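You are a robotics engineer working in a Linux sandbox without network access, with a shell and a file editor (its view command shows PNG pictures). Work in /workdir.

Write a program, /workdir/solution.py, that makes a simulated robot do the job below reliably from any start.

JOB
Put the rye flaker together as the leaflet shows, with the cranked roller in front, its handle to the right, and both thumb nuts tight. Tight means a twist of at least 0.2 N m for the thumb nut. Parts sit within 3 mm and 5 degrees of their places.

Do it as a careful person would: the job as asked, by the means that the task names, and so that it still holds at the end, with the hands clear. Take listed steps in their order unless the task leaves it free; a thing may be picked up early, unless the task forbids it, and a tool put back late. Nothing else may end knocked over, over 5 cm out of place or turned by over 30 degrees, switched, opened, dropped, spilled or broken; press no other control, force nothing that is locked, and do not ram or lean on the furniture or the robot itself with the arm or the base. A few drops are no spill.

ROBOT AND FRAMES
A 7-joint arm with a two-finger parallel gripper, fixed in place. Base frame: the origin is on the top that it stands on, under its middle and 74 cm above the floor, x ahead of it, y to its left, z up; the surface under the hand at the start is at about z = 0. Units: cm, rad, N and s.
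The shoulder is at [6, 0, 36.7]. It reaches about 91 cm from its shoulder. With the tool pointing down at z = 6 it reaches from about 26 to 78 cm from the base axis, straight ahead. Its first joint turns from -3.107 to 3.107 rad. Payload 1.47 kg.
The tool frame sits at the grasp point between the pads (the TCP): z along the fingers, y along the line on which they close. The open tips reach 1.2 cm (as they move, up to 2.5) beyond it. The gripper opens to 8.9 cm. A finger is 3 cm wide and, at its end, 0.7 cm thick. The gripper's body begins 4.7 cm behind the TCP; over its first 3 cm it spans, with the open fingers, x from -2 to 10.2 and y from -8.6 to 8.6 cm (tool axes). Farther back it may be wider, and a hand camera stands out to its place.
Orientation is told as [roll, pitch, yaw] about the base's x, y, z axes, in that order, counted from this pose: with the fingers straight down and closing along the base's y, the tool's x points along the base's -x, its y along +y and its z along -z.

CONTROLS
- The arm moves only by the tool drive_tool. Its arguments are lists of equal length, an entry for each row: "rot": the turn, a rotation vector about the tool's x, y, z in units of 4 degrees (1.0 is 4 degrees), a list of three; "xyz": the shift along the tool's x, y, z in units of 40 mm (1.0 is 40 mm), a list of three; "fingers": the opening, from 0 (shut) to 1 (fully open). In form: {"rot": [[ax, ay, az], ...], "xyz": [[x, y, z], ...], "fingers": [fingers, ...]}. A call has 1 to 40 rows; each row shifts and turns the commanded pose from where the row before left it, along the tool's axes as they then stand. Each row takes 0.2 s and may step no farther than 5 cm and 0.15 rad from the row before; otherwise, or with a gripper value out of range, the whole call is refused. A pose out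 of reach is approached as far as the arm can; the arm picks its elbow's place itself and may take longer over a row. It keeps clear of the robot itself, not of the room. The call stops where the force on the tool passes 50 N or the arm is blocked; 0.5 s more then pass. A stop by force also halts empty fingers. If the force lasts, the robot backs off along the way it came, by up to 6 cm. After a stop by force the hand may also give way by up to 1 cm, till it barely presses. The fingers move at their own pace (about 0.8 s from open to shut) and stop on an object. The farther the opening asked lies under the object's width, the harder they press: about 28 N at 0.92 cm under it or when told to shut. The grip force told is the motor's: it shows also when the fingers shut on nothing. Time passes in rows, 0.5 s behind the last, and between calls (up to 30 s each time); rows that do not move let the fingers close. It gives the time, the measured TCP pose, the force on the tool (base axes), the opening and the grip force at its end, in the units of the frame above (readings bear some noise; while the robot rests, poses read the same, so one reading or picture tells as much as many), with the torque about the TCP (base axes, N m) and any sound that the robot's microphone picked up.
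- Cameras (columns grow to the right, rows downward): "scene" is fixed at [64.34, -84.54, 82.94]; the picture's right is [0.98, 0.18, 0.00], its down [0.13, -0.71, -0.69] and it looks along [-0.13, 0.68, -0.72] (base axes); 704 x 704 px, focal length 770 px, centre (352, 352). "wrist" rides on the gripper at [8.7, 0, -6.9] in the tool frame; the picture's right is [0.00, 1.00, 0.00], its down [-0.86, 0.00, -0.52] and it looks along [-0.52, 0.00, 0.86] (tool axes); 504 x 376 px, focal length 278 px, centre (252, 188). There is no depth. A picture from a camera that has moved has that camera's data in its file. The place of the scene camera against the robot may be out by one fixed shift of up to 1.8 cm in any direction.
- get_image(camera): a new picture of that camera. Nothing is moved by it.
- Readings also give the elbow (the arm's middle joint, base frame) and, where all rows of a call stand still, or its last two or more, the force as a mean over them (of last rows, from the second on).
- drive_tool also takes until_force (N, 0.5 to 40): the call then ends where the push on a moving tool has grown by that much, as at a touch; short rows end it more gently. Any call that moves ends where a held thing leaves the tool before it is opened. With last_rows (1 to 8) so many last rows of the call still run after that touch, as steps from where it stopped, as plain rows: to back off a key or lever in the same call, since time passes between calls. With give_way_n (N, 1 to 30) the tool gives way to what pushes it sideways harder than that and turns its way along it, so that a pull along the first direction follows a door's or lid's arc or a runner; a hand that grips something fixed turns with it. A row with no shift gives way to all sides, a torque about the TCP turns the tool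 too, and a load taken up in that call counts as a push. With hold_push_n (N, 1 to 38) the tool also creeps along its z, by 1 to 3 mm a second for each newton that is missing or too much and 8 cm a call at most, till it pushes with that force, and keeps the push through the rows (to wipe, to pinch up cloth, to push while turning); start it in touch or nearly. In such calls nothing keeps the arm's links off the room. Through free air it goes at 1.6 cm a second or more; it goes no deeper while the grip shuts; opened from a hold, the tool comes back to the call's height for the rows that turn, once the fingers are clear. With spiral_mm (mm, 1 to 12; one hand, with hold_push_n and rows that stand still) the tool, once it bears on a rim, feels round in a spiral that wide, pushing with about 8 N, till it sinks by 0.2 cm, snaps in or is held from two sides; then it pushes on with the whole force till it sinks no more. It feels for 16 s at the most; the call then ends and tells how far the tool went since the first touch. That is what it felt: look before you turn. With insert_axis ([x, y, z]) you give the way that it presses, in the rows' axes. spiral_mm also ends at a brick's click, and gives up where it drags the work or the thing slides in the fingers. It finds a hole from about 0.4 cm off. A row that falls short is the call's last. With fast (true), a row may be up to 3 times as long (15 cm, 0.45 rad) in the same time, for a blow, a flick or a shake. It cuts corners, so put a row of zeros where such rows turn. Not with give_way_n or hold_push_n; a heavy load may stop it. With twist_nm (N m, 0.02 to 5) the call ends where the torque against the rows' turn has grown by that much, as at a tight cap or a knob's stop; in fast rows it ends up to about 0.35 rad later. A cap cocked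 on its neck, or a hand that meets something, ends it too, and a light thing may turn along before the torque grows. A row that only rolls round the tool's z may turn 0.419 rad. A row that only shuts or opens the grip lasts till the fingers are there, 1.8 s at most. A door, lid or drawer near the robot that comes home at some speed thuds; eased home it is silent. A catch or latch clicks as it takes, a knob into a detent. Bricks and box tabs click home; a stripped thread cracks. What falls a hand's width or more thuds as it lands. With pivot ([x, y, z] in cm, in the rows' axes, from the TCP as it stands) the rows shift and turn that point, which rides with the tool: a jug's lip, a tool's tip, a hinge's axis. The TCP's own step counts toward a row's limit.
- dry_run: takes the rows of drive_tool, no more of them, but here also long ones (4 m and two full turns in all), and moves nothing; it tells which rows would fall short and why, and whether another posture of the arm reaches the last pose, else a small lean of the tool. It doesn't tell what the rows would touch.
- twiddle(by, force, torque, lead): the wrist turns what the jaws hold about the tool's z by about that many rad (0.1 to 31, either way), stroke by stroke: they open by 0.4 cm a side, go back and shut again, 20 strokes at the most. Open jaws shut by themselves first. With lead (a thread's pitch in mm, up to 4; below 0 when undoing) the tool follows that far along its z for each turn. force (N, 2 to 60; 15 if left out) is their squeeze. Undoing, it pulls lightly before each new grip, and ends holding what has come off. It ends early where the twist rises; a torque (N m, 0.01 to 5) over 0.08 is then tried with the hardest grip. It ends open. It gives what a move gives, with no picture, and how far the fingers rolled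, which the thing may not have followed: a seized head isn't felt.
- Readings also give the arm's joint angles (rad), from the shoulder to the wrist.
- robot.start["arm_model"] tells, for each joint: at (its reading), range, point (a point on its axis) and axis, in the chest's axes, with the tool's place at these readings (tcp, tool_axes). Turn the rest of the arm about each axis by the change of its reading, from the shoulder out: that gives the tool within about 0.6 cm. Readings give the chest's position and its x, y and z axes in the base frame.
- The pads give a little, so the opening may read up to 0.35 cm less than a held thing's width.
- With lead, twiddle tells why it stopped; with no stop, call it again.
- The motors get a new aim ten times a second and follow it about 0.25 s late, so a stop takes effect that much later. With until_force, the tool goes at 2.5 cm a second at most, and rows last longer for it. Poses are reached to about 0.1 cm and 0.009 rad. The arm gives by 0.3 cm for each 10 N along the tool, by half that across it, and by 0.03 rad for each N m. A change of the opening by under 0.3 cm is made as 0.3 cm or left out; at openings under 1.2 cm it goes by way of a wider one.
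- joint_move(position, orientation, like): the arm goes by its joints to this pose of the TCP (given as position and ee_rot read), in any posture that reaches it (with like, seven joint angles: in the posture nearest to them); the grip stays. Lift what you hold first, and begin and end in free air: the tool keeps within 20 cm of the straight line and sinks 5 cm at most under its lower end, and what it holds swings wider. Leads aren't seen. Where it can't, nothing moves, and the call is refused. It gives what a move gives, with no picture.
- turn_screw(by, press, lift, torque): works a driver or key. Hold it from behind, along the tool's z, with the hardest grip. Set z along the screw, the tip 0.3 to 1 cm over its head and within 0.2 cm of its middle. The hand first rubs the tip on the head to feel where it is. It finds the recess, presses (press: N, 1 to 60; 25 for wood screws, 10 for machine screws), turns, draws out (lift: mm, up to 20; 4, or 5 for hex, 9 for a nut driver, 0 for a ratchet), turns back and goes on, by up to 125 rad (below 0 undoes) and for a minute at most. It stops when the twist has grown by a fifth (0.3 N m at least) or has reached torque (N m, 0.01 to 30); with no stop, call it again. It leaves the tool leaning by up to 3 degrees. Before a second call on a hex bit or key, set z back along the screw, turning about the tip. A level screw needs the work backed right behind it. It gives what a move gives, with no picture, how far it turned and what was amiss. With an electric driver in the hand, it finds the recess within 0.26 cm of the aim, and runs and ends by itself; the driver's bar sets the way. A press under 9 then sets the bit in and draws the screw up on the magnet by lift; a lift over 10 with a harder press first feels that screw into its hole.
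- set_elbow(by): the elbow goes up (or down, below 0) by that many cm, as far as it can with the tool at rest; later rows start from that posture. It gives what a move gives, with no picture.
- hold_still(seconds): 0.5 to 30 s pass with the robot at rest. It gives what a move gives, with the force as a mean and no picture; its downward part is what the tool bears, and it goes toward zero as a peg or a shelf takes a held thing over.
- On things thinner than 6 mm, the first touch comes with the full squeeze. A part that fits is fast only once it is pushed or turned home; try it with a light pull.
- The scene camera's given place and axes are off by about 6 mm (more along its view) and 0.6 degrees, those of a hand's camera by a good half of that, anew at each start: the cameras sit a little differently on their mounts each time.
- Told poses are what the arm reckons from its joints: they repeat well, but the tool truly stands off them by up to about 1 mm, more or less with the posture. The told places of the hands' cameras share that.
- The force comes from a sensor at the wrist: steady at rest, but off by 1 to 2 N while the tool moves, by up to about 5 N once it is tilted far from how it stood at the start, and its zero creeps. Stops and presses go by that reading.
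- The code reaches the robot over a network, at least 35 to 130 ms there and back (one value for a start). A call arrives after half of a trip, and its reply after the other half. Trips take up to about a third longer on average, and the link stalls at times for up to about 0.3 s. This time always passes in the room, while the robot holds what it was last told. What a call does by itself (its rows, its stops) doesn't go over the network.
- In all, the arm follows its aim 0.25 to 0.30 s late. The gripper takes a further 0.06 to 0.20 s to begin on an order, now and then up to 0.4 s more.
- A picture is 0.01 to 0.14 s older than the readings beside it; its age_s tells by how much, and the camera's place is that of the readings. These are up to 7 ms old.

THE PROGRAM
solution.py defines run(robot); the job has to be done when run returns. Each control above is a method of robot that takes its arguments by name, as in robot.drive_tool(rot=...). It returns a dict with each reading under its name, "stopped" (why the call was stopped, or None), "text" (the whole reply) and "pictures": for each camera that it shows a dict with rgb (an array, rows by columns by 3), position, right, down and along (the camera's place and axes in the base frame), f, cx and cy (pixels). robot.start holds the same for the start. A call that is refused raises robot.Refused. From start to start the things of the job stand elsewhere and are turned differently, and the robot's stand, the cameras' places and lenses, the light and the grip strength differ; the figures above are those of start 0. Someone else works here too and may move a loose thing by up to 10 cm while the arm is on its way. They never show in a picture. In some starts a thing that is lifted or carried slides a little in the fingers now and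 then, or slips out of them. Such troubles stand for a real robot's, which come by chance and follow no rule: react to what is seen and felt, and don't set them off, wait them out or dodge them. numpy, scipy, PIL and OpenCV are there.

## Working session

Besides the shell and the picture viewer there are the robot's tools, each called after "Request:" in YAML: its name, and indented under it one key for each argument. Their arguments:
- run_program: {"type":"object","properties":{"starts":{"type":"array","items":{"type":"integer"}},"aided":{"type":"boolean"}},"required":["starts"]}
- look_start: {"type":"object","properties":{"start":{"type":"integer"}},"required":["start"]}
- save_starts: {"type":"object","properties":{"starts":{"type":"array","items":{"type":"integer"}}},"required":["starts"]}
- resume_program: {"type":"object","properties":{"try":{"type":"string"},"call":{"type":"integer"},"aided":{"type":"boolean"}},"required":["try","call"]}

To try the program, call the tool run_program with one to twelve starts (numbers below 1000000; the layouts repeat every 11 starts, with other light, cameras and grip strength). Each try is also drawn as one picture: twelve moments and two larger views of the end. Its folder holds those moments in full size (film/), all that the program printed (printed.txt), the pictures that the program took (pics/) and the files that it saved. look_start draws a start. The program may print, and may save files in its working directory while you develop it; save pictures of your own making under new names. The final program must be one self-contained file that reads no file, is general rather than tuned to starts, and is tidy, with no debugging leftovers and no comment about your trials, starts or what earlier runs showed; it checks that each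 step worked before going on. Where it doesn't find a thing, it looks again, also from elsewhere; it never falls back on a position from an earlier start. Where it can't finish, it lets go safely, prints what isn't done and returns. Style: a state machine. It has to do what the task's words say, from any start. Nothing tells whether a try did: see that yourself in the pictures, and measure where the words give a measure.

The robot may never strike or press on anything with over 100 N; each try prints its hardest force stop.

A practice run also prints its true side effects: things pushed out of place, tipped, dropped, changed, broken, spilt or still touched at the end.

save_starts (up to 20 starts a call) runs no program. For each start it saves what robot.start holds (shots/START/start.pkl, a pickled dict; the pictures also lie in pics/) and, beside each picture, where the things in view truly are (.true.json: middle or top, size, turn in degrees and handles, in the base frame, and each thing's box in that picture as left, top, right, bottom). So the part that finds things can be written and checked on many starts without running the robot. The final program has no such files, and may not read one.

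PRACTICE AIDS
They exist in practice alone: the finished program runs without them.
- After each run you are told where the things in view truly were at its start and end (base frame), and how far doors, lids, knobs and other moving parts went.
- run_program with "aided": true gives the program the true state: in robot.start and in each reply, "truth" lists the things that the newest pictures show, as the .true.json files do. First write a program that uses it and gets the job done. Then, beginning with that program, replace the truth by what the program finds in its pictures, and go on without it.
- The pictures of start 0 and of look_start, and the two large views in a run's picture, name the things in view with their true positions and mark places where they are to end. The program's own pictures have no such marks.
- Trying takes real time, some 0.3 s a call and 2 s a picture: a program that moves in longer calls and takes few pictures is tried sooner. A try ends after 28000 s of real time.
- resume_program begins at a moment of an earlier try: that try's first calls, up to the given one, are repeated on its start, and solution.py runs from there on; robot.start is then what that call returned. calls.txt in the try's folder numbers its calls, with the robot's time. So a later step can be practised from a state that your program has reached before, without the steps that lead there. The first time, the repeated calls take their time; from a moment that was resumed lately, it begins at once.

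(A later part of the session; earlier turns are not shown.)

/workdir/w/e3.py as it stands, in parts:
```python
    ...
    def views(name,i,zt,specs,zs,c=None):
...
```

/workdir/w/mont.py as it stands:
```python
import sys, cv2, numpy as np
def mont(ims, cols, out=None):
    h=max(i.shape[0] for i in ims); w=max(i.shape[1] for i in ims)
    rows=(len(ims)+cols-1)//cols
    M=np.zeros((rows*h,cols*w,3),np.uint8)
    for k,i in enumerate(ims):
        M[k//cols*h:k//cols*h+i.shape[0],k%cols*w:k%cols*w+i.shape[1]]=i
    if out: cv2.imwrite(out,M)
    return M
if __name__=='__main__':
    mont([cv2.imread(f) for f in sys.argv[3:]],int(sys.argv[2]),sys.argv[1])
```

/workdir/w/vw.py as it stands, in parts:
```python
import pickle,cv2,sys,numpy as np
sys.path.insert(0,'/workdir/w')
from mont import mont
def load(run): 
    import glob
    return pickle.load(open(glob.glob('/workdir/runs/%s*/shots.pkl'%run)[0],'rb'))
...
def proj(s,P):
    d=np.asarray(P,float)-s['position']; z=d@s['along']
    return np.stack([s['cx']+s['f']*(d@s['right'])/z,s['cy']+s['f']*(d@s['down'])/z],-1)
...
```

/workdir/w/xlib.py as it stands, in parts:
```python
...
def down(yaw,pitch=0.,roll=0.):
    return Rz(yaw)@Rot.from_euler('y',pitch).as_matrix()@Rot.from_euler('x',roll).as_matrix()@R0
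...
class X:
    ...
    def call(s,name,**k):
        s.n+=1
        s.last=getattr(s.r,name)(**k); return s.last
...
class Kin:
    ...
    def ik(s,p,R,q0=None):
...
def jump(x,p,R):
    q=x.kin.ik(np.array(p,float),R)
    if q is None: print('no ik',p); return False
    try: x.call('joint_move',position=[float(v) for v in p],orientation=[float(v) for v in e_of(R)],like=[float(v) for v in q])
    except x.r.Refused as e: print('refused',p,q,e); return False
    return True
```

```bash
mkdir -p /workdir/src; cd /workdir; cat > src/a_head.py <<'E'
"""Put the rye flaker together as its leaflet shows.

Lengths are in cm, angles in rad, forces in N. A pose is a 4 x 4 matrix in the base frame.
The parts are found by their colours and measured by fitting their edges in the hand camera's
pictures. A state machine (class Job) takes them through the leaflet's steps.
"""
import itertools

import cv2
import numpy as np
from scipy import ndimage
from scipy.spatial import ConvexHull
from scipy.spatial.transform import Rotation

PI = np.pi
UP = np.array([0.0, 0.0, 1.0])
E
cat > src/b_geom.py <<'E'


# ---------------------------------------------------------------- poses and shapes

def pose(at=(0, 0, 0), turn=None):
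    T = np.eye(4)
    T[:3, 3] = at
    if turn is not None:
        T[:3, :3] = turn
    return T


def turned(vector):
    """The rotation matrix of a rotation vector."""
    return cv2.Rodrigues(np.asarray(vector, float))[0]


def turn_vector(R):
    return Rotation.from_matrix(R).as_rotvec()


def spin(axis, angle):
    """A pose that is only turned, about x, y or z (axis 0, 1 or 2)."""
    return pose(turn=turned(np.eye(3)[axis] * angle))


def upright(x, y, yaw, z=0.0):
    return pose((x, y, z)) @ spin(2, yaw)


def inverse(T):
    return pose(-T[:3, :3].T @ T[:3, 3], T[:3, :3].T)


def placed(T, points):
    return np.asarray(points, float) @ T[:3, :3].T + T[:3, 3]


def shifted(T, by):
    return pose(T[:3, 3] + by, T[:3, :3])


def yaw_of(T):
    return np.arctan2(T[1, 0], T[0, 0])


def wrap(angle):
    return (angle + PI) % (2 * PI) - PI


def gap(A, B):
    """Distance and angle between two poses."""
    return np.linalg.norm(A[:3, 3] - B[:3, 3]), np.linalg.norm(turn_vector(A[:3, :3].T @ B[:3, :3]))


class Solid:
    """A convex body: its corners, the planes of its faces and the lines that show in a picture."""

    def __init__(self, corners, lines=(), rings=(), tube=None):
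        self.corners = np.array(corners, float)
        self.planes = np.unique(np.round(ConvexHull(self.corners).equations, 5), axis=0)
        self.lines, self.rings, self.tube = list(lines), list(rings), tube


def loft(lower, upper):
    """The solid between two polygons."""
    lower, upper = np.array(lower, float), np.array(upper, float)
    lines = list(zip(lower, upper))
    for rim in (lower, upper):
        lines += zip(rim, np.roll(rim, 1, 0))
    return Solid(np.vstack([lower, upper]), lines)


def oblong(xs, ys, z):
    return [(xs[0], ys[0], z), (xs[1], ys[0], z), (xs[1], ys[1], z), (xs[0], ys[1], z)]


def span(size):
    return (-size, size) if np.isscalar(size) else size


def box(xs, ys, zs):
    """A box; a single number stands for that far to both sides."""
    xs, ys, zs = span(xs), span(ys), span(zs)
    return loft(oblong(xs, ys, zs[0]), oblong(xs, ys, zs[1]))


def circle(centre, axis, radius, count):
    """Points on a circle, and its tangents there."""
    u = np.cross(axis, np.eye(3)[np.argmin(np.abs(axis))])
    u /= np.linalg.norm(u)
    v = np.cross(axis, u)
    a = (np.arange(count)[:, None] + 0.5) * 2 * PI / count
    return centre + radius * (np.cos(a) * u + np.sin(a) * v), np.cos(a) * v - np.sin(a) * u


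def rod(start, end, radius):
    start, end = np.array(start, float), np.array(end, float)
    axis = (end - start) / np.linalg.norm(end - start)
    corners = np.vstack([circle(c, axis, radius, 12)[0] for c in (start, end)])
    return Solid(corners, rings=[(c, axis, radius) for c in (start, end)], tube=(start, end, radius))


def walls(outer, inner, zs):
    """Four walls round an oblong hole; outer and inner are half sizes."""
    return ([box((s * inner[0], s * outer[0]), outer[1], zs) for s in (-1, 1)]
            + [box(inner[0], (s * inner[1], s * outer[1]), zs) for s in (-1, 1)])


class Shape:
    """A union of convex solids, with points along the edges that can be seen on it."""

    def __init__(self, solids, rings=(), step=0.25):
        self.solids = solids
        self.planes = np.vstack([s.planes for s in solids])
        self.first_plane = np.cumsum([0] + [len(s.planes) for s in solids[:-1]])
        corners = np.vstack([s.corners for s in solids])
        self.low, self.high = corners.min(0), corners.max(0)
        self.middle = (self.low + self.high) / 2
        self.radius = np.linalg.norm(corners - self.middle, axis=1).max()
        self.step = step
        points, tangents = [], []
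        for a, b in (line for s in solids for line in s.lines):
            length = np.linalg.norm(b - a)
            count = max(1, int(length / step))
            points.append(a + (b - a) * (np.arange(count)[:, None] + 0.5) / count)
            tangents.append(np.tile((b - a) / length, (count, 1)))
        self.points, self.tangents = np.zeros((0, 3)), np.zeros((0, 3))
        if points:
            points, tangents = np.vstack(points), np.vstack(tangents)
            keep = self.is_edge(points, tangents)
            self.points, self.tangents = points[keep], tangents[keep]
        for centre, axis, radius in list(rings) + [r for s in solids for r in s.rings]:
            points, tangents = circle(np.array(centre), np.array(axis), radius, max(16, int(2 * PI * radius / step)))
            self.points, self.tangents = np.vstack([self.points, points]), np.vstack([self.tangents, tangents])

    def distance(self, points):
        """Roughly how far points lie outside (below 0: inside)."""
        heights = points @ self.planes[:, :3].T + self.planes[:, 3]
        return np.maximum.reduceat(heights, self.first_plane, axis=1).min(1)

    def is_edge(self, points, tangents):
        """False where solids meet flush, or inside."""
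        u = np.cross(tangents, np.eye(3)[np.argmin(np.abs(tangents), axis=1)])
        u /= np.linalg.norm(u, axis=1, keepdims=True)
        v = np.cross(tangents, u)
        angles = (np.arange(16) + 0.5) * PI / 8
        inside = sum(self.distance(points + 0.02 * (np.cos(a) * u + np.sin(a) * v)) < 1e-4 for a in angles)
        return (inside != 8) & (inside != 16)

    def edges(self, eye):
        """Edge points and tangents, with the outlines of the round solids as the eye has them."""
        points, tangents = [self.points], [self.tangents]
        for start, end, radius in (s.tube for s in self.solids if s.tube):
            length = np.linalg.norm(end - start)
            axis = (end - start) / length
            out = eye - start - axis * ((eye - start) @ axis)
            far = np.linalg.norm(out)
            if far > 1.2 * radius:
                count = max(2, int(length / self.step))
                along = start + (end - start) * (np.arange(count)[:, None] + 0.5) / count
                aside = np.cross(axis, out / far) * np.sqrt(1 - (radius / far) ** 2)
                for s in (-1, 1):
                    points.append(along + radius * (s * aside + out * radius / far ** 2))
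                    tangents.append(np.tile(axis, (count, 1)))
        return np.vstack(points), np.vstack(tangents)

    def crossing(self, eye, points, grown=0.0):
        """Where the rays from the eye (0) through the points (1) first enter the shape; inf if never."""
        rate = (points - eye) @ self.planes[:, :3].T
        height = self.planes[:, :3] @ eye + self.planes[:, 3] - grown
        t = -height / np.where(np.abs(rate) < 1e-9, 1e-9, rate)
        enter = np.maximum.reduceat(np.where(rate <= -1e-9, t, 0.0), self.first_plane, axis=1)
        leave = np.minimum.reduceat(np.where(rate <= -1e-9, np.inf, t), self.first_plane, axis=1)
        return np.where(enter < leave, enter, np.inf).min(1)
E
cat > src/d_vision.py <<'E'


# ---------------------------------------------------------------- pictures and edge fitting

class View:
    """A picture and its camera. mount (a pose) corrects the told place of a hand camera."""

    def __init__(self, picture, mount=None, blockers=()):
        self.rgb = np.asarray(picture["rgb"], np.uint8)
        axes = np.array([picture["right"], picture["down"], picture["along"]], float).T
        self.told = pose(picture["position"], Rotation.from_matrix(axes).as_matrix())
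        self.mount = np.eye(4) if mount is None else mount
        self.f = float(picture["f"])
        self.centre = np.array([picture["cx"], picture["cy"]], float) - 0.5
        self.size = np.array(self.rgb.shape[1::-1])
        self.blockers = list(blockers)
        root = np.sqrt(self.rgb.astype(np.float32) / 255)
        grey = root.mean(2, keepdims=True)
        colour = cv2.GaussianBlur(root - grey, (0, 0), 0.8)
        self.tones = cv2.GaussianBlur(grey, (0, 0), 0.5)[..., None] + 2.0 * colour

    @property
    def camera(self):
        return self.told @ self.mount

    @property
    def eye(self):
        return self.camera[:3, 3]

    def project(self, points):
        q = placed(inverse(self.camera), points)
        return self.centre + self.f * q[..., :2] / np.maximum(q[..., 2:], 1e-3)

    def within(self, pixels, margin=0):
        return np.all((pixels >= margin) & (pixels <= self.size - 1 - margin), axis=-1)

    def rays(self, pixels):
        q = np.concatenate([(pixels - self.centre) / self.f, np.ones_like(pixels[..., :1])], -1)
        return q @ self.camera[:3, :3].T

    def on_level(self, pixels, z):
        rays = self.rays(np.asarray(pixels, float))
        return self.eye + rays * (z - self.eye[2]) / np.minimum(rays[..., 2:], -1e-3)

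    def sees(self, points, others=(), grown=0.15):
        """Which points are in the picture and hidden neither by the hand nor by the others."""
        seen = self.within(self.project(points), 4)
        for shape, T in self.blockers + list(others):
            back = inverse(T)
            eye, local = placed(back, self.eye), placed(back, points)
            way = local - eye
            t = np.clip(way @ (shape.middle - eye) / np.sum(way * way, 1), 0, 1)
            near = seen & (np.linalg.norm(eye + t[:, None] * way - shape.middle, axis=1) < shape.radius + 0.5)
            if near.any():
                seen[near] = shape.crossing(eye, local[near], grown) >= 1
        return seen


def pick(image, pixels):
    """The image's values at places between its pixels."""
    flat = pixels.reshape(-1, 2).astype(np.float32)
    count = len(flat)
    flat = np.vstack([flat, np.zeros((1024 - count % 1024, 2), np.float32)]).reshape(-1, 1024, 2)
    values = cv2.remap(image, flat, None, cv2.INTER_LINEAR, borderMode=cv2.BORDER_REPLICATE)
    return values.reshape((-1,) + image.shape[2:])[:count].reshape(pixels.shape[:-1] + image.shape[2:])


def visible_edges(shape, T, view, others=()):
    """The edge points (in the shape's own axes) that the view shows, with their tangents."""
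    eye = placed(inverse(T), view.eye)
    points, tangents = shape.edges(eye)
    way = points - eye
    far = np.linalg.norm(way, axis=1)
    keep = np.abs(np.sum(way * tangents, 1)) < 0.94 * far
    keep &= view.within(view.project(placed(T, points)), 4)
    keep[keep] = shape.crossing(eye, points[keep], -0.004) >= 1 - 0.01 / far[keep]
    keep[keep] = view.sees(placed(T, points[keep]), others)
    return points[keep], tangents[keep]


def find_edges(view, points, tangents, reach):
    """Look across the expected edges. Gives their normals, where they are found, and how clearly."""
    pixels = view.project(points)
    along = view.project(points + 0.01 * tangents) - pixels
    along /= np.linalg.norm(along, axis=1, keepdims=True) + 1e-9
    normals = along[:, ::-1] * (1, -1)
    steps = np.arange(-np.ceil(reach) - 1.5, np.ceil(reach) + 1.51, 0.5)
    grid = pixels[:, None] + steps[:, None] * normals[:, None]
    profile = sum(pick(view.tones, grid + k * along[:, None]) for k in (-1.2, 0, 1.2)) / 3
    slope = np.linalg.norm(profile[:, 2:] - profile[:, :-2], axis=2)
    before, here, after, steps = slope[:, :-2], slope[:, 1:-1], slope[:, 2:], steps[2:-2]
    merit = np.sqrt(here) * ((here >= before) & (here > after)) * np.exp(-(steps / reach) ** 2)
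    rows, best = np.arange(len(points)), merit.argmax(1)
    b, h, a = before[rows, best], here[rows, best], after[rows, best]
    offset = steps[best] + np.clip(0.25 * (b - a) / (b - 2 * h + a - 1e-9), -0.25, 0.25)
    clear = np.clip((h - 0.015) / 0.05, 0, 1) * (merit[rows, best] > 0)
    return normals, pixels + offset[:, None] * normals, clear


ON_TABLE = (3.0, 3.0, 0.02, 0.001, 0.001, 0.5)
MOUNT_PLAY = (0.3, 0.3, 0.3, 0.005, 0.005, 0.005)


def nudged(T, twist):
    return T @ pose(twist[:3], turned(twist[3:]))


def fit(shape, T, views, others=(), reaches=(8, 6, 4, 3, 2, 2), play=ON_TABLE, about=None, calibrate=False):
    """Move a shape till its edges lie on those in the pictures.

    play: how far it may be off along and about the axes of the pose `about` (its own if left out).
    With calibrate the camera's mount is fitted too. Gives the pose and the share of edges found.
    """
    about = T if about is None else about
    rest = inverse(about) @ T
    stiff = 1 / np.r_[play, MOUNT_PLAY if calibrate else np.full(6, 1e-6)] ** 2
    total, mount = np.zeros(12), views[0].mount
    start = mount.copy()
    for reach in reaches:
        found = []
        for view in views:
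            points, tangents = visible_edges(shape, T, view, others)
            if len(points):
                found.append((view, points) + find_edges(view, placed(T, points), tangents @ T[:3, :3].T, reach))
        if not found:
            return T, 0.0
        for _ in range(3):
            H, g = np.diag(stiff), -stiff * total
            for view, points, normals, targets, clear in found:
                world = placed(T, points)
                q = placed(inverse(view.camera), world)
                miss = np.sum(normals * (targets - view.project(world)), 1)
                pull = np.c_[normals, -np.sum(normals * q[:, :2], 1) / q[:, 2]] * view.f / q[:, 2:]
                own = pull @ view.camera[:3, :3].T @ about[:3, :3]
                J = np.hstack([own, np.cross(placed(inverse(about), world), own), -pull, np.cross(pull, q)])
                weight = 0.25 * clear / (1 + (miss / max(0.6, 0.3 * reach)) ** 2)
                H += J.T @ (J * weight[:, None])
                g += J.T @ (weight * miss)
            total += np.linalg.solve(H, g)
            T = nudged(about, total[:6]) @ rest
            if calibrate:
                mount[:] = nudged(start, total[6:])
    return T, agreement(shape, T, views, others)


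def agreement(shape, T, views, others=()):
    """The share of a shape's visible edges that the pictures show in their place."""
    hits = count = 0
    for view in views:
        points, tangents = visible_edges(shape, T, view, others)
        if len(points):
            world = placed(T, points)
            normals, targets, clear = find_edges(view, world, tangents @ T[:3, :3].T, 2.5)
            miss = np.sum(normals * (targets - view.project(world)), 1)
            hits += np.sum(clear * np.exp(-(miss / 1.3) ** 4))
            count += len(points)
    return hits / max(count, 30)
E
cat > w/dims.py <<'E'
import sys; sys.path.insert(0,'/workdir/w')
from vw import load, mont, pickle
for f in ('a_head','b_geom','d_vision'): exec(open(f'/workdir/src/{f}.py').read())
np.set_printoptions(precision=3,suppress=True,linewidth=160)
def draw(view,items,c,half,k,gain=1.2,others=()):
    u,v=view.project(np.array(c,float)); u=int(u-half); v=int(v-half)
    M=np.array([[k,0,-k*u],[0,k,-k*v]],float)
    im=cv2.warpAffine(np.ascontiguousarray(view.rgb[:,:,::-1]),M,(int(2*half*k),int(2*half*k)),flags=cv2.INTER_CUBIC)
    im=(255*(im/255.)**(1/gain)).astype(np.uint8)
    for shape,T in items:
        p,t=visible_edges(shape,T,view,[o for o in items if o[1] is not T]+list(others))
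        for a in (view.project(placed(T,p))-[u,v])*k: cv2.circle(im,(int(a[0]*8),int(a[1]*8)),8,(255,0,255),-1,cv2.LINE_AA,3)
    return im
def fitdims(build,D,free,T,views,reaches=(5,4,3,3,2,2),calibrate=False,play=ON_TABLE,others=()):
    D=dict(D); D0=dict(D)
    for reach in reaches:
        sh=build(**D); T,sc=fit(sh,T,views,others,(reach,),play,calibrate=calibrate)
        alts=[]
        for n in free:
            for e in (1e-3,-1e-3):
                a=build(**{**D,n:D[n]+e})
                if len(a.points)==len(sh.points): alts.append((a,e)); break
            else: alts.append((sh,1))
        K=len(free); H=np.diag(np.r_[np.full(K,20.),1/np.array(play)**2,1/np.array(MOUNT_PLAY)**2 if calibrate else np.full(6,1e12)]); g=np.zeros(K+12)
        for v in views:
            eye=placed(inverse(T),v.eye); allp,_=sh.edges(eye)
            p,t=visible_edges(sh,T,v,others)
            if not len(p): continue
            from scipy.spatial import cKDTree
            idx=cKDTree(allp).query(p)[1]
            w=placed(T,p); n,tg,cl=find_edges(v,w,t@T[:3,:3].T,reach); px=v.project(w); miss=np.sum(n*(tg-px),1)
            cols=[]
            for a,e in alts:
                ap=a.edges(eye)[0]
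                if len(ap)!=len(allp): cols.append(np.zeros(len(p))); continue
                c=np.sum(n*(v.project(placed(T,ap[idx]))-px),1)/e; c[np.abs(c)>200]=0; cols.append(c)
            q=placed(inverse(v.camera),w); pull=np.c_[n,-np.sum(n*q[:,:2],1)/q[:,2]]*v.f/q[:,2:]; own=pull@v.camera[:3,:3].T@T[:3,:3]
            J=np.hstack([np.array(cols).T,own,np.cross(p,own),-pull,np.cross(pull,q)]); wt=cl/(1+(miss/max(.6,.3*reach))**2)
            H+=J.T@(J*wt[:,None]); g+=J.T@(wt*miss)
        d=np.linalg.solve(H,g)
        for i,n in enumerate(free): D[n]+=d[i]
        T=nudged(T,d[K:K+6])
        if calibrate: views[0].mount[:]=nudged(views[0].mount,d[K+6:])
    print({k:round(float(v),2) for k,v in D.items()},'\n  at',T[:3,3],np.degrees(yaw_of(T)).round(2),'score',round(sc,2),'mount',views[0].mount[:3,3],np.degrees(turn_vector(views[0].mount[:3,:3])))
    return D,T
E
cat > w/d1.py <<'E'
exec(open('/workdir/w/dims.py').read())
def frame(bx,b0,b1,zb,zt,zs,X,Xi,Y1,Y3,gw,gd,py,pw,pd,pz,rx,rz,ry,s0,sz,s1,sx,sy,sr,zst):
    xc=(X+Xi)/2
    S=[box(bx,(b0,b1),(0,zb)),box(Xi,(s0,s1),(zb,sz))]
    for a in (-1,1):
        S.append(box((a*Xi,a*X),Y3,(zb,zs)))
        S.append(loft([(a*rx,ry,zb),(a*Xi,ry,zb),(a*Xi,s0,zb),(a*rx,s0,zb)],[(a*rx,ry,rz),(a*Xi,ry,rz),(a*Xi,s0,rz),(a*rx,s0,rz)]))
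        for b in (-1,1):
            S+=[box((a*Xi,a*(xc-gw)),(b*Y1,b*(Y1+gd)),(zs,zt)),box((a*X,a*(xc+gw)),(b*Y1,b*(Y1+gd)),(zs,zt)),
                box((a*(Xi+pd),a*X),(b*(Y1+gd),b*Y3),(zs,zt)),box((a*Xi,a*(Xi+pd)),(b*(Y1+gd),b*(py-pw)),(zs,zt)),box((a*Xi,a*(Xi+pd)),(b*Y3,b*(py+pw)),(zs,zt))]
        S.append(rod((a*sx,a*sy,zt),(a*sx,a*sy,zst),sr))
    return Shape(S)
D=dict(bx=6,b0=-11.6,b1=6.9,zb=1.2,zt=11.7,zs=6.0,X=5.3,Xi=3.7,Y1=3.7,Y3=6.1,gw=.37,gd=.45,py=5.0,pw=.27,pd=.45,pz=6,rx=2.9,rz=2.2,ry=-5.3,s0=5.5,s1=6.1,sz=4,sx=4.55,sy=5.3,sr=.3,zst=13.8)
if __name__=='__main__':
  S=load('004'); mount=pose([0.168,-0.352,-0.151],turned(np.radians([.08,.16,-.195])))
  V=[View(s,mount) for s in S if s['tag'].startswith('frame')]
  T=upright(37.52,-21.83,np.radians(-50.5))@pose((0,2.35,0))
  D,T=fitdims(frame,D,[k for k in D if k not in('pz',)],T,V,calibrate=True)
  sh=frame(**D)
  mont([draw(V[i],[(sh,T)],placed(T,(0,-1,8)),140,2.5) for i in (12,13,8,11)],2,'w/a.png')
  pickle.dump((mount,D,T),open('w/m004.pkl','wb'))
E
time python3 w/d1.py
```

```text
{'bx': 5.91, 'b0': -11.34, 'b1': 6.84, 'zb': 1.04, 'zt': 11.13, 'zs': 5.6, 'X': 5.15, 'Xi': 3.56, 'Y1': 3.57, 'Y3': 5.94, 'gw': 0.33, 'gd': 0.38, 'py': 4.95, 'pw': 0.22, 'pd': 0.41, 'pz': 6.0, 'rx': 2.82, 'rz': 2.12, 'ry': -5.18, 's0': 5.41, 's1': 5.94, 'sz': 3.56, 'sx': 4.43, 'sy': 5.05, 'sr': 0.23, 'zst': 13.31} 
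  at [ 39.292 -20.394   0.443] -50.96 score 0.89 mount [ 0.234 -0.431  0.435] [ 0.06  -0.172  0.299]
real	0m26.532s
user	0m45.081s
sys	0m6.646s
```

View /workdir/w/a.png

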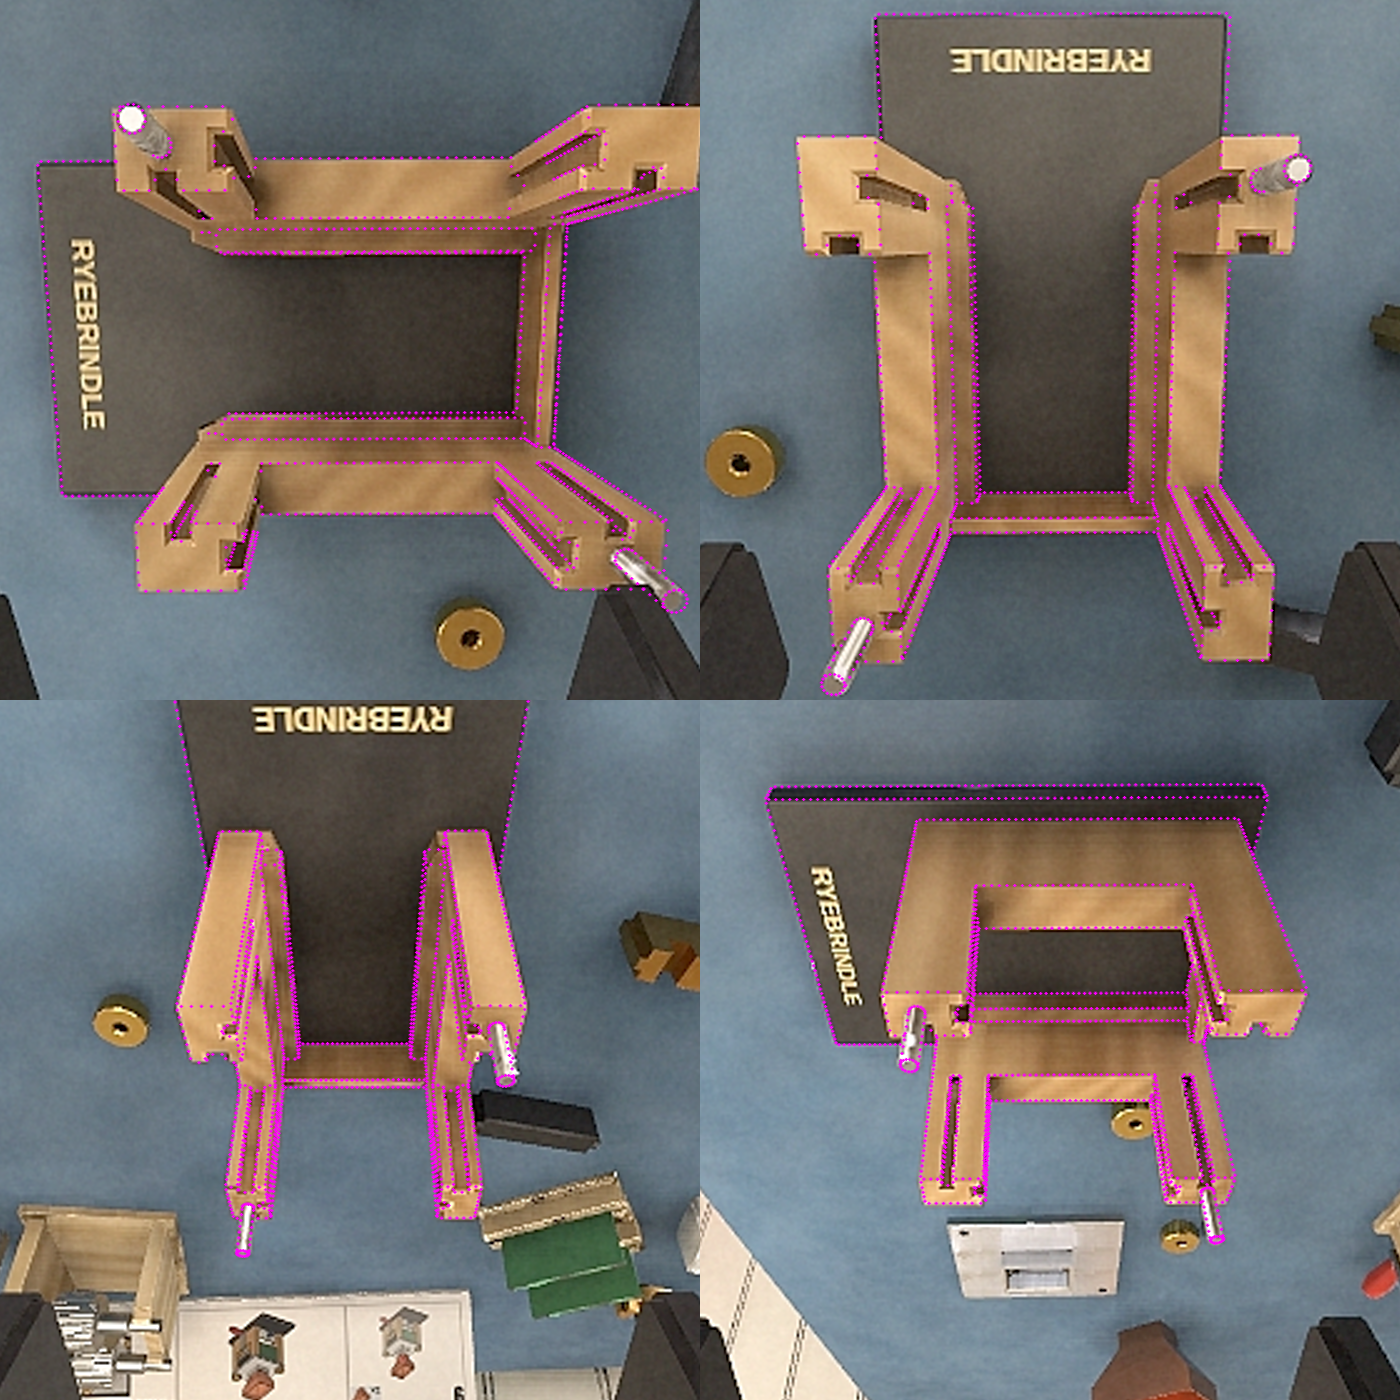

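```bash
cd /workdir; cat > w/d2.py <<'E'
import os; os.environ['OPENBLAS_NUM_THREADS']='1'
exec(open('/workdir/w/d1.py').read().split("if __name__")[0])
FIX=(3,3,1e-4,1e-5,1e-5,.5)
S=load('004'); mount=pose([0.2,-0.4,0.1],turned(np.radians([.06,-.1,.2])))
V=[View(s,mount) for s in S if s['tag'].startswith('frame')]
T=upright(39.29,-20.39,np.radians(-51))
fr=lambda b0,**k: frame(b0=b0,b1=b0+18.5,**k)
D.update(b0=-11.55,zt=11.5,zs=5.8,X=5.2,Xi=3.6,Y1=3.6,Y3=6.0,sx=4.5,sy=5.1,sr=.25); D.pop('b1')
D,T=fitdims(fr,D,[k for k in D if k not in('pz','bx')],T,V,calibrate=True,play=FIX,reaches=(5,4,3,2,2,2,2))
def bearing(w,L,tl,tw,h,ny,nw,nz):
    return Shape([box(w,L,(0,nz)),box(w,ny-nw,(nz,h))]+[b for s in(-1,1) for b in (box(w,(s*(ny+nw),s*L),(nz,h)),box(tw,(s*L,s*tl),(0,h)))])
def catcher(w,L,h,t,kr,k0,k1,kz,sr):
    return Shape(walls((w,L),(w-t,L-t),(0,h))+[box(w-t,L-t,(0,.2)),rod((0,-L,kz),(0,-k0,kz),sr),rod((0,-k0,kz),(0,-k1,kz),kr)])
def holder(a,b,h,py,g,rw,rz,pl,pt,z1):
    return Shape([box(a,b,(0,h))]+[box(a,(s*py+k*g,s*py+k*(g+rw)),(h,rz)) for s in(-1,1) for k in (-1,1)]+[box(pl,(s*py-pt,s*py+pt),(h,z1)) for s in(-1,1)])
A=[]
for tag,b,D,T in (('bearing',bearing,dict(w=.8,L=3.5,tl=3.95,tw=.3,h=3,ny=2.1,nw=.55,nz=1.9),upright(51.6,22.8,np.radians(13))),
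  ('catcher',catcher,dict(w=2.8,L=5.5,h=3.4,t=.25,kr=.9,k0=6.5,k1=7.5,kz=1.8,sr=.45),upright(38.2,18.5,np.radians(-133))@pose((0,1,0))),
  ('panel',holder,dict(a=5,b=4.5,h=.5,py=2.75,g=.28,rw=.7,rz=2.1,pl=3.95,pt=.2,z1=6.1),upright(49,7.5,np.radians(-22)))):
    V=[View(s,mount) for s in S if s['tag'].startswith(tag)]
    D,T=fitdims(b,D,list(D),T,V,play=FIX); sh=b(**D)
    A+=[draw(V[i],[(sh,T)],placed(T,sh.middle),h,235/h) for i,h in ((1,110),(5,110),(7,125))]
mont(A,3,'w/a.png')
E
time python3 w/d2.py
```

```text
{'bx': 6.0, 'b0': -11.51, 'zb': 1.35, 'zt': 11.61, 'zs': 6.0, 'X': 5.24, 'Xi': 3.61, 'Y1': 3.62, 'Y3': 6.03, 'gw': 0.33, 'gd': 0.39, 'py': 5.02, 'pw': 0.23, 'pd': 0.41, 'pz': 6.0, 'rx': 2.87, 'rz': 2.45, 'ry': -5.26, 's0': 5.5, 's1': 6.03, 'sz': 3.94, 'sx': 4.51, 'sy': 5.12, 'sr': 0.22, 'zst': 13.84} 
  at [ 39.307 -20.37    0.   ] -51.0 score 0.88 mount [ 0.25  -0.387  0.107] [ 0.072 -0.209  0.348]
{'w': 0.8, 'L': 3.58, 'tl': 3.95, 'tw': 0.32, 'h': 2.99, 'ny': 2.05, 'nw': 0.55, 'nz': 2.04} 
  at [51.629 22.86   0.   ] 12.55 score 0.76 mount [ 0.25  -0.387  0.107] [ 0.072 -0.209  0.348]
{'w': 2.77, 'L': 5.49, 'h': 3.42, 't': 0.18, 'kr': 0.85, 'k0': 6.46, 'k1': 7.52, 'kz': 1.83, 'sr': 0.47} 
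  at [38.993 17.835  0.   ] -133.35 score 0.65 mount [ 0.25  -0.387  0.107] [ 0.072 -0.209  0.348]
{'a': 5.01, 'b': 4.52, 'h': 0.49, 'py': 2.77, 'g': 0.27, 'rw': 0.79, 'rz': 2.04, 'pl': 3.98, 'pt': 0.2, 'z1': 6.01} 
  at [49.101  7.502  0.   ] -22.45 score 0.84 mount [ 0.25  -0.387  0.107] [ 0.072 -0.209  0.348]
real	0m38.379s
user	0m31.740s
sys	0m6.625s
```

View /workdir/w/a.png

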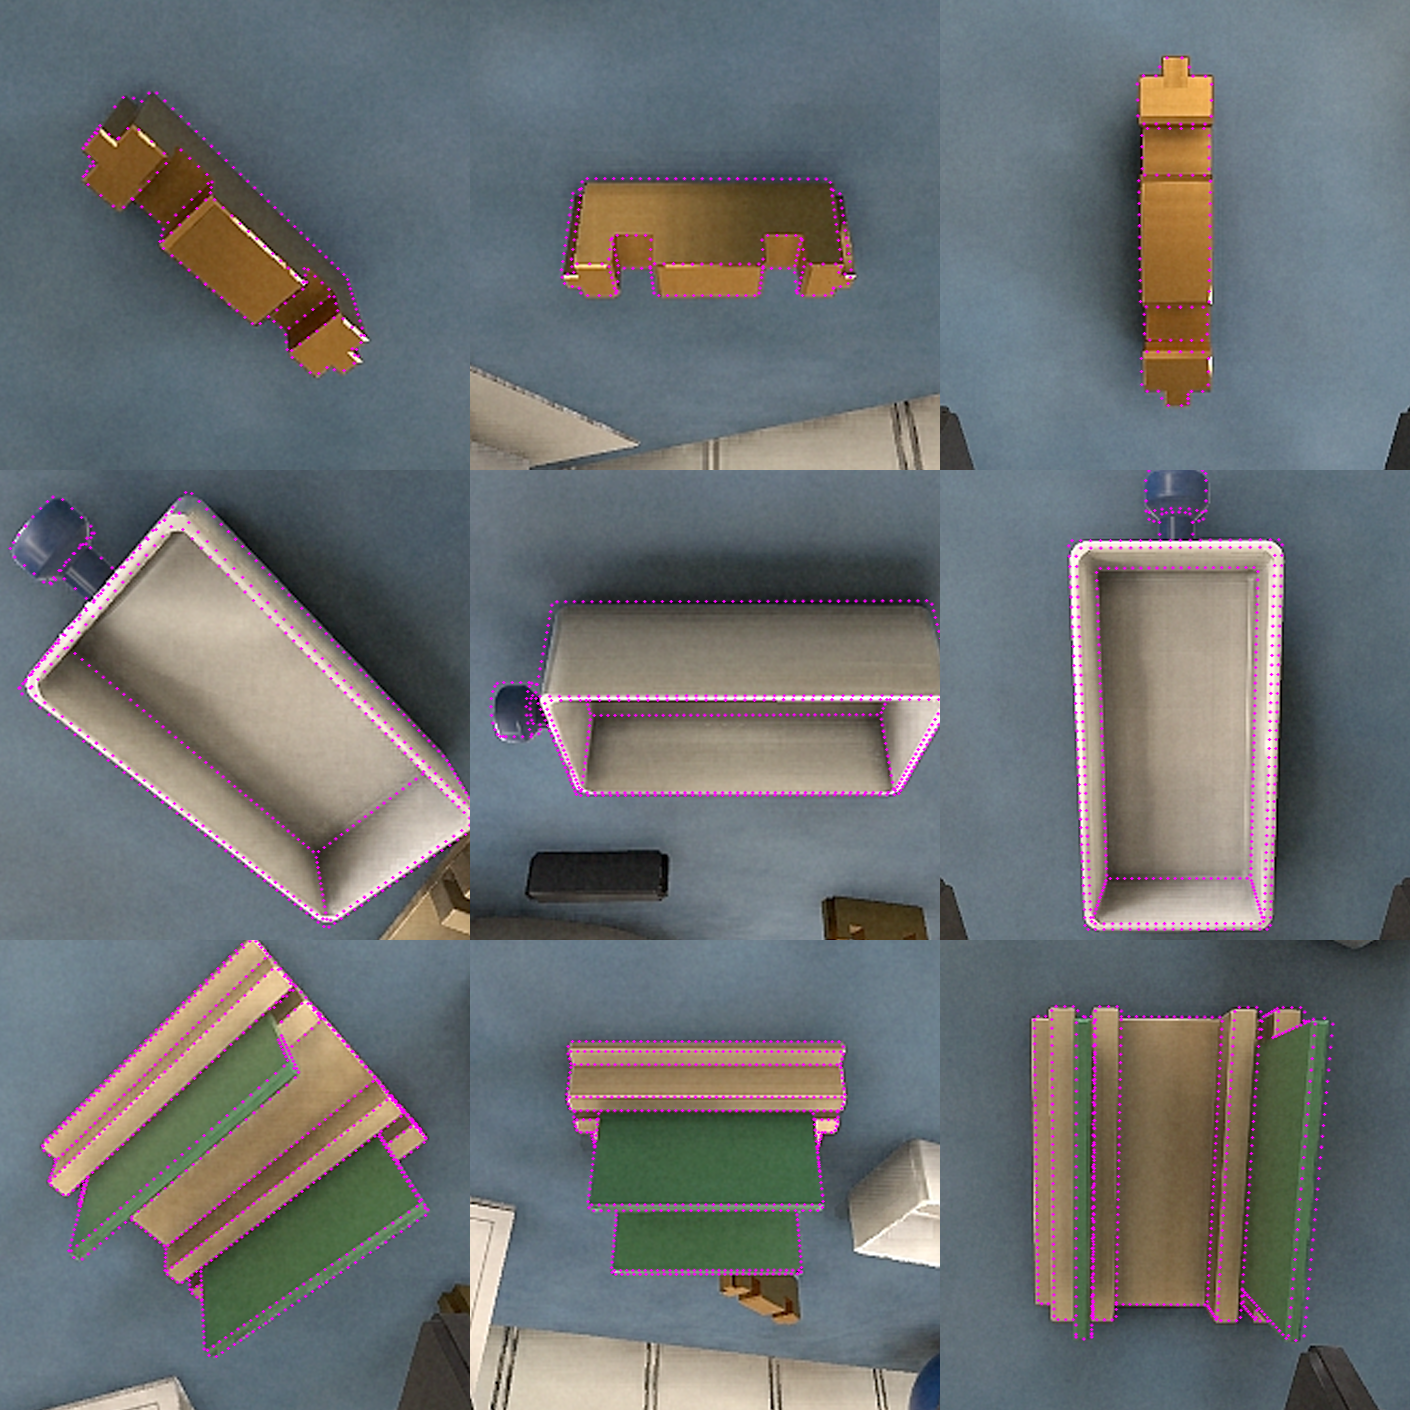

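```bash
cd /workdir; cat > w/d3.py <<'E'
import os; os.environ['OPENBLAS_NUM_THREADS']='1'
exec(open('/workdir/w/dims.py').read())
FIX=(3,3,1e-4,1e-5,1e-5,.5)
S=load('005_start7'); mount=np.eye(4)
def plate(a,b,t,ca,cb,ch,ia,ib,ha,hb,sx,sy,sr):
    return Shape(walls((a,b),(ha,hb),(0,t))+walls((ca,cb),(ia,ib),(t,ch)),[((s*sx,s*sy,t),UP,sr) for s in (-1,1)])
def hopper(a,b,h,z1,z0,na,nb):
    return Shape([box(na,nb,(0,z0)),loft(oblong(span(na),span(nb),z0),oblong(span(a),span(b),z1)),box(a,b,(z1,h))])
def rest(a,b,h,x0,x1,wy,wz,ry,rz,g,lw,lz,jr,sr,sl,dr,dl,L,c0,c1,cw,ct,cz,hl,hr):
    S=[box(a,b,(0,h))]+[box((s*x0,s*x1),wy,(h,wz)) for s in(-1,1)]+[box((s*x0,s*x1),(k*ry+j*g,k*ry+j*(g+lw)),(wz,lz)) for s in(-1,1) for k in(-1,1) for j in(-1,1)]
    for k in (-1,1):
        S+=[rod((-dl,k*ry,rz),(dl,k*ry,rz),dr),rod((-sl,k*ry,rz),(sl,k*ry,rz),sr),rod((-L,k*ry,rz),(L if k>0 else c0,k*ry,rz),jr)]
    S+=[box((c0,c1),(-ry-cw,-ry+cw),(cz-ct,rz+ct)),rod((c1,-ry,cz),(hl,-ry,cz),hr)]
    return Shape(S)
def nut(r,h,hr): return Shape([rod((0,0,0),(0,0,h),r)],[((0,0,h),UP,hr)])
def keeper(w,L,tl,tw,h): return Shape([box(w,L,(0,h))]+[box(tw,(s*L,s*tl),(0,h)) for s in(-1,1)])
A=[]
Dp=dict(a=5.4,b=6.2,t=.4,ca=1.9,cb=2.7,ch=2.2,ia=1.5,ib=2.3,ha=1.2,hb=1.9,sx=4.5,sy=5.1,sr=.35)
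Dh=dict(a=2.8,b=4.6,h=7.2,z1=5.3,z0=2,na=1.45,nb=2.25)
Tp=upright(25.6,-25.7,np.radians(-74)); Th=upright(5.7,-41.8,np.radians(-66))
G=lambda t:[View(s,mount) for s in S if s['tag'].startswith(t)]
print(fit(plate(**Dp),Tp,G('plate'),reaches=(12,10,8,6,4,3),calibrate=True)[1],mount[:3,3])
for tag,b,D,T,fx,cal,ix in (('plate',plate,Dp,Tp,('a','b','ch'),True,(4,5)),('hopper',hopper,Dh,Th,(),False,(4,5)),
  ('cranked',rest,dict(a=5.6,b=6.2,h=.8,x0=3.65,x1=4.85,wy=5.5,wz=7.3,ry=3.85,rz=7.8,g=.55,lw=.6,lz=8.0,jr=.5,sr=.8,sl=3.55,dr=2,dl=1.6,L=5.6,c0=6.6,c1=7.1,cw=.7,ct=.7,cz=1.9,hl=11.6,hr=.85),upright(26.6,-41.35,np.pi),(),False,(1,5)),
  ('nut',nut,dict(r=1.3,h=1.6,hr=.35),upright(45.8,-15.9,0),(),False,(2,3)),
  ('keeper',keeper,dict(w=.8,L=3.55,tl=3.95,tw=.3,h=2.5),upright(76.4,-10.6,np.radians(-117)),('h',),False,(1,))):
    V=G(tag)
    D,T=fitdims(b,D,[k for k in D if k not in fx],T,V,play=FIX,calibrate=cal,reaches=(6,5,4,3,2,2)); sh=b(**D); h=dict(nut=45,keeper=90,cranked=150).get(tag,125)
    A+=[draw(V[i],[(sh,T)],placed(T,sh.middle),h,235/h) for i in ix]
mont(A,3,'w/a.png')
E
time python3 w/d3.py
```

```text
0.6693874065242489 [ 0.334 -0.393  0.618]
{'a': 5.4, 'b': 6.2, 't': 0.75, 'ca': 1.95, 'cb': 2.65, 'ch': 2.2, 'ia': 1.68, 'ib': 2.39, 'ha': 1.21, 'hb': 1.91, 'sx': 4.53, 'sy': 5.13, 'sr': 0.33} 
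  at [ 25.484 -25.788   0.   ] -74.44 score 0.83 mount [ 0.325 -0.294  0.34 ] [ 0.218  0.088 -0.63 ]
{'a': 2.71, 'b': 4.52, 'h': 7.17, 'z1': 4.89, 'z0': 1.65, 'na': 1.51, 'nb': 2.18} 
  at [  5.619 -41.777  -0.   ] -65.78 score 0.76 mount [ 0.325 -0.294  0.34 ] [ 0.218  0.088 -0.63 ]
{'a': 5.66, 'b': 6.24, 'h': 0.68, 'x0': 3.85, 'x1': 5.02, 'wy': 5.52, 'wz': 7.19, 'ry': 3.84, 'rz': 7.75, 'g': 0.59, 'lw': 0.64, 'lz': 7.89, 'jr': 0.5, 'sr': 0.79, 'sl': 3.47, 'dr': 1.95, 'dl': 1.5, 'L': 5.54, 'c0': 6.78, 'c1': 7.22, 'cw': 0.73, 'ct': 0.66, 'cz': 1.96, 'hl': 11.43, 'hr': 0.82} 
  at [ 26.545 -41.367  -0.   ] -179.63 score 0.83 mount [ 0.325 -0.294  0.34 ] [ 0.218  0.088 -0.63 ]
{'r': 1.3, 'h': 1.48, 'hr': 0.32} 
  at [ 45.754 -16.031   0.   ] 12.49 score 0.8 mount [ 0.325 -0.294  0.34 ] [ 0.218  0.088 -0.63 ]
{'w': 0.77, 'L': 3.57, 'tl': 3.92, 'tw': 0.31, 'h': 2.5} 
  at [ 76.319 -10.83    0.   ] -117.31 score 0.74 mount [ 0.325 -0.294  0.34 ] [ 0.218  0.088 -0.63 ]
real	0m12.487s
user	0m12.210s
sys	0m0.152s
```

View /workdir/w/a.png

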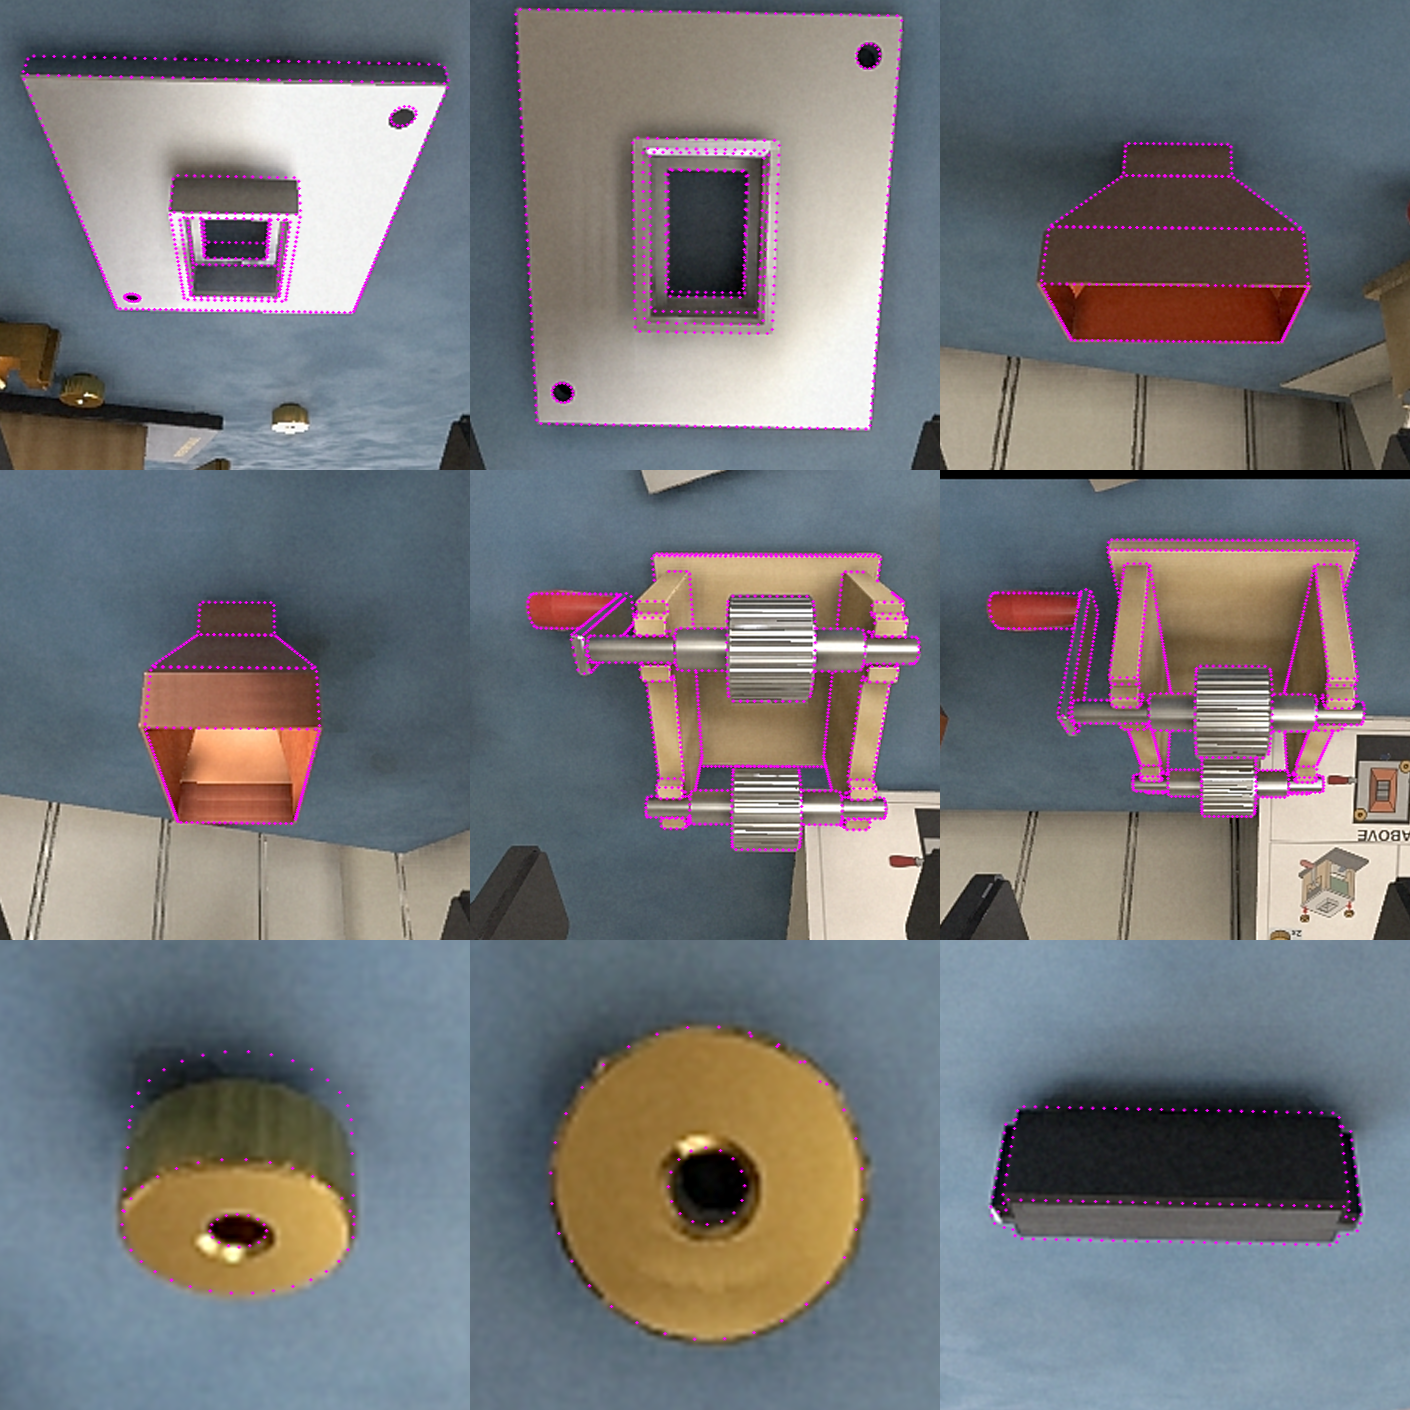

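```bash
cd /workdir; cat > w/e4.py <<'E'
def run(robot):
    x=X(robot); x.kin=Kin(robot.start)
    def sh(t):
        o=x.last; print(t,o['time'],o['position'],o['ee_rot'],o['ft_force'])
    def rows(d,n,z=0,rot=(0,0,0),**k):
        x.call('drive_tool',rot=[list(rot)]*n+[[0,0,0]]*z,xyz=[[v/4 for v in d]]*n+[[0,0,0]]*z,fingers=[1.0]*(n+z),**k)
    def hold(): x.call('hold_still',seconds=1.0); sh('   hold')
    jump(x,[45,20,30],down(np.pi)); print(x.last['text']); sh('jump'); hold()
    for z in (0,2):
        rows((0,3,0),4,z); sh('y 12 z%d'%z); hold()
        rows((0,-3,0),4,z); sh('y-12 z%d'%z); hold()
    rows((0,0,2.5),4,0); sh('z 10'); hold()
    for d in ((.03,0,0),(.03,0,0),(.03,0,0),(-.03,0,0),(-.03,0,0),(0,.03,0),(0,.03,0),(0,.03,0),(0,-.03,0),(0,-.03,0),(0,0,.03),(0,0,.03),(0,0,-.03)):
        rows(d,1); sh(str(d))
    for r in ((.05,0,0),(.05,0,0),(0,.05,0),(0,.05,0),(0,0,.05),(0,0,.05),(0,0,-.05)):
        rows((0,0,0),1,rot=r); sh('rot'+str(r))
    o=x.r.get_image(camera='wrist'); print(o['text']); print({k:v for k,v in o['pictures']['wrist'].items() if k!='rgb'})
    for p,R in (([22,0,3],down(np.pi)),([24,0,3],down(np.pi)),([24,0,3],down(0.3)),([27,0,3],down(0.3)),([21,-6,3],down(0,-0.3)),([21,-6,3],down(0,0.3)),([21,-6,3],down(np.pi,-0.3)),([21,-6,3],down(np.pi,-0.5)),([90,0,3],down(np.pi))):
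        rot,xyz=x.rows(x.p,x.R,np.array(p,float),R,100,100)
        o=x.r.dry_run(rot=rot,xyz=xyz,fingers=[1.0]); print(p,x.kin.ik(np.array(p,float),R),{k:v for k,v in o.items() if k!='text'}.keys(),o['text'])
E
cat w/xlib.py w/e4.py > solution.py
```

```text
(no output)
```

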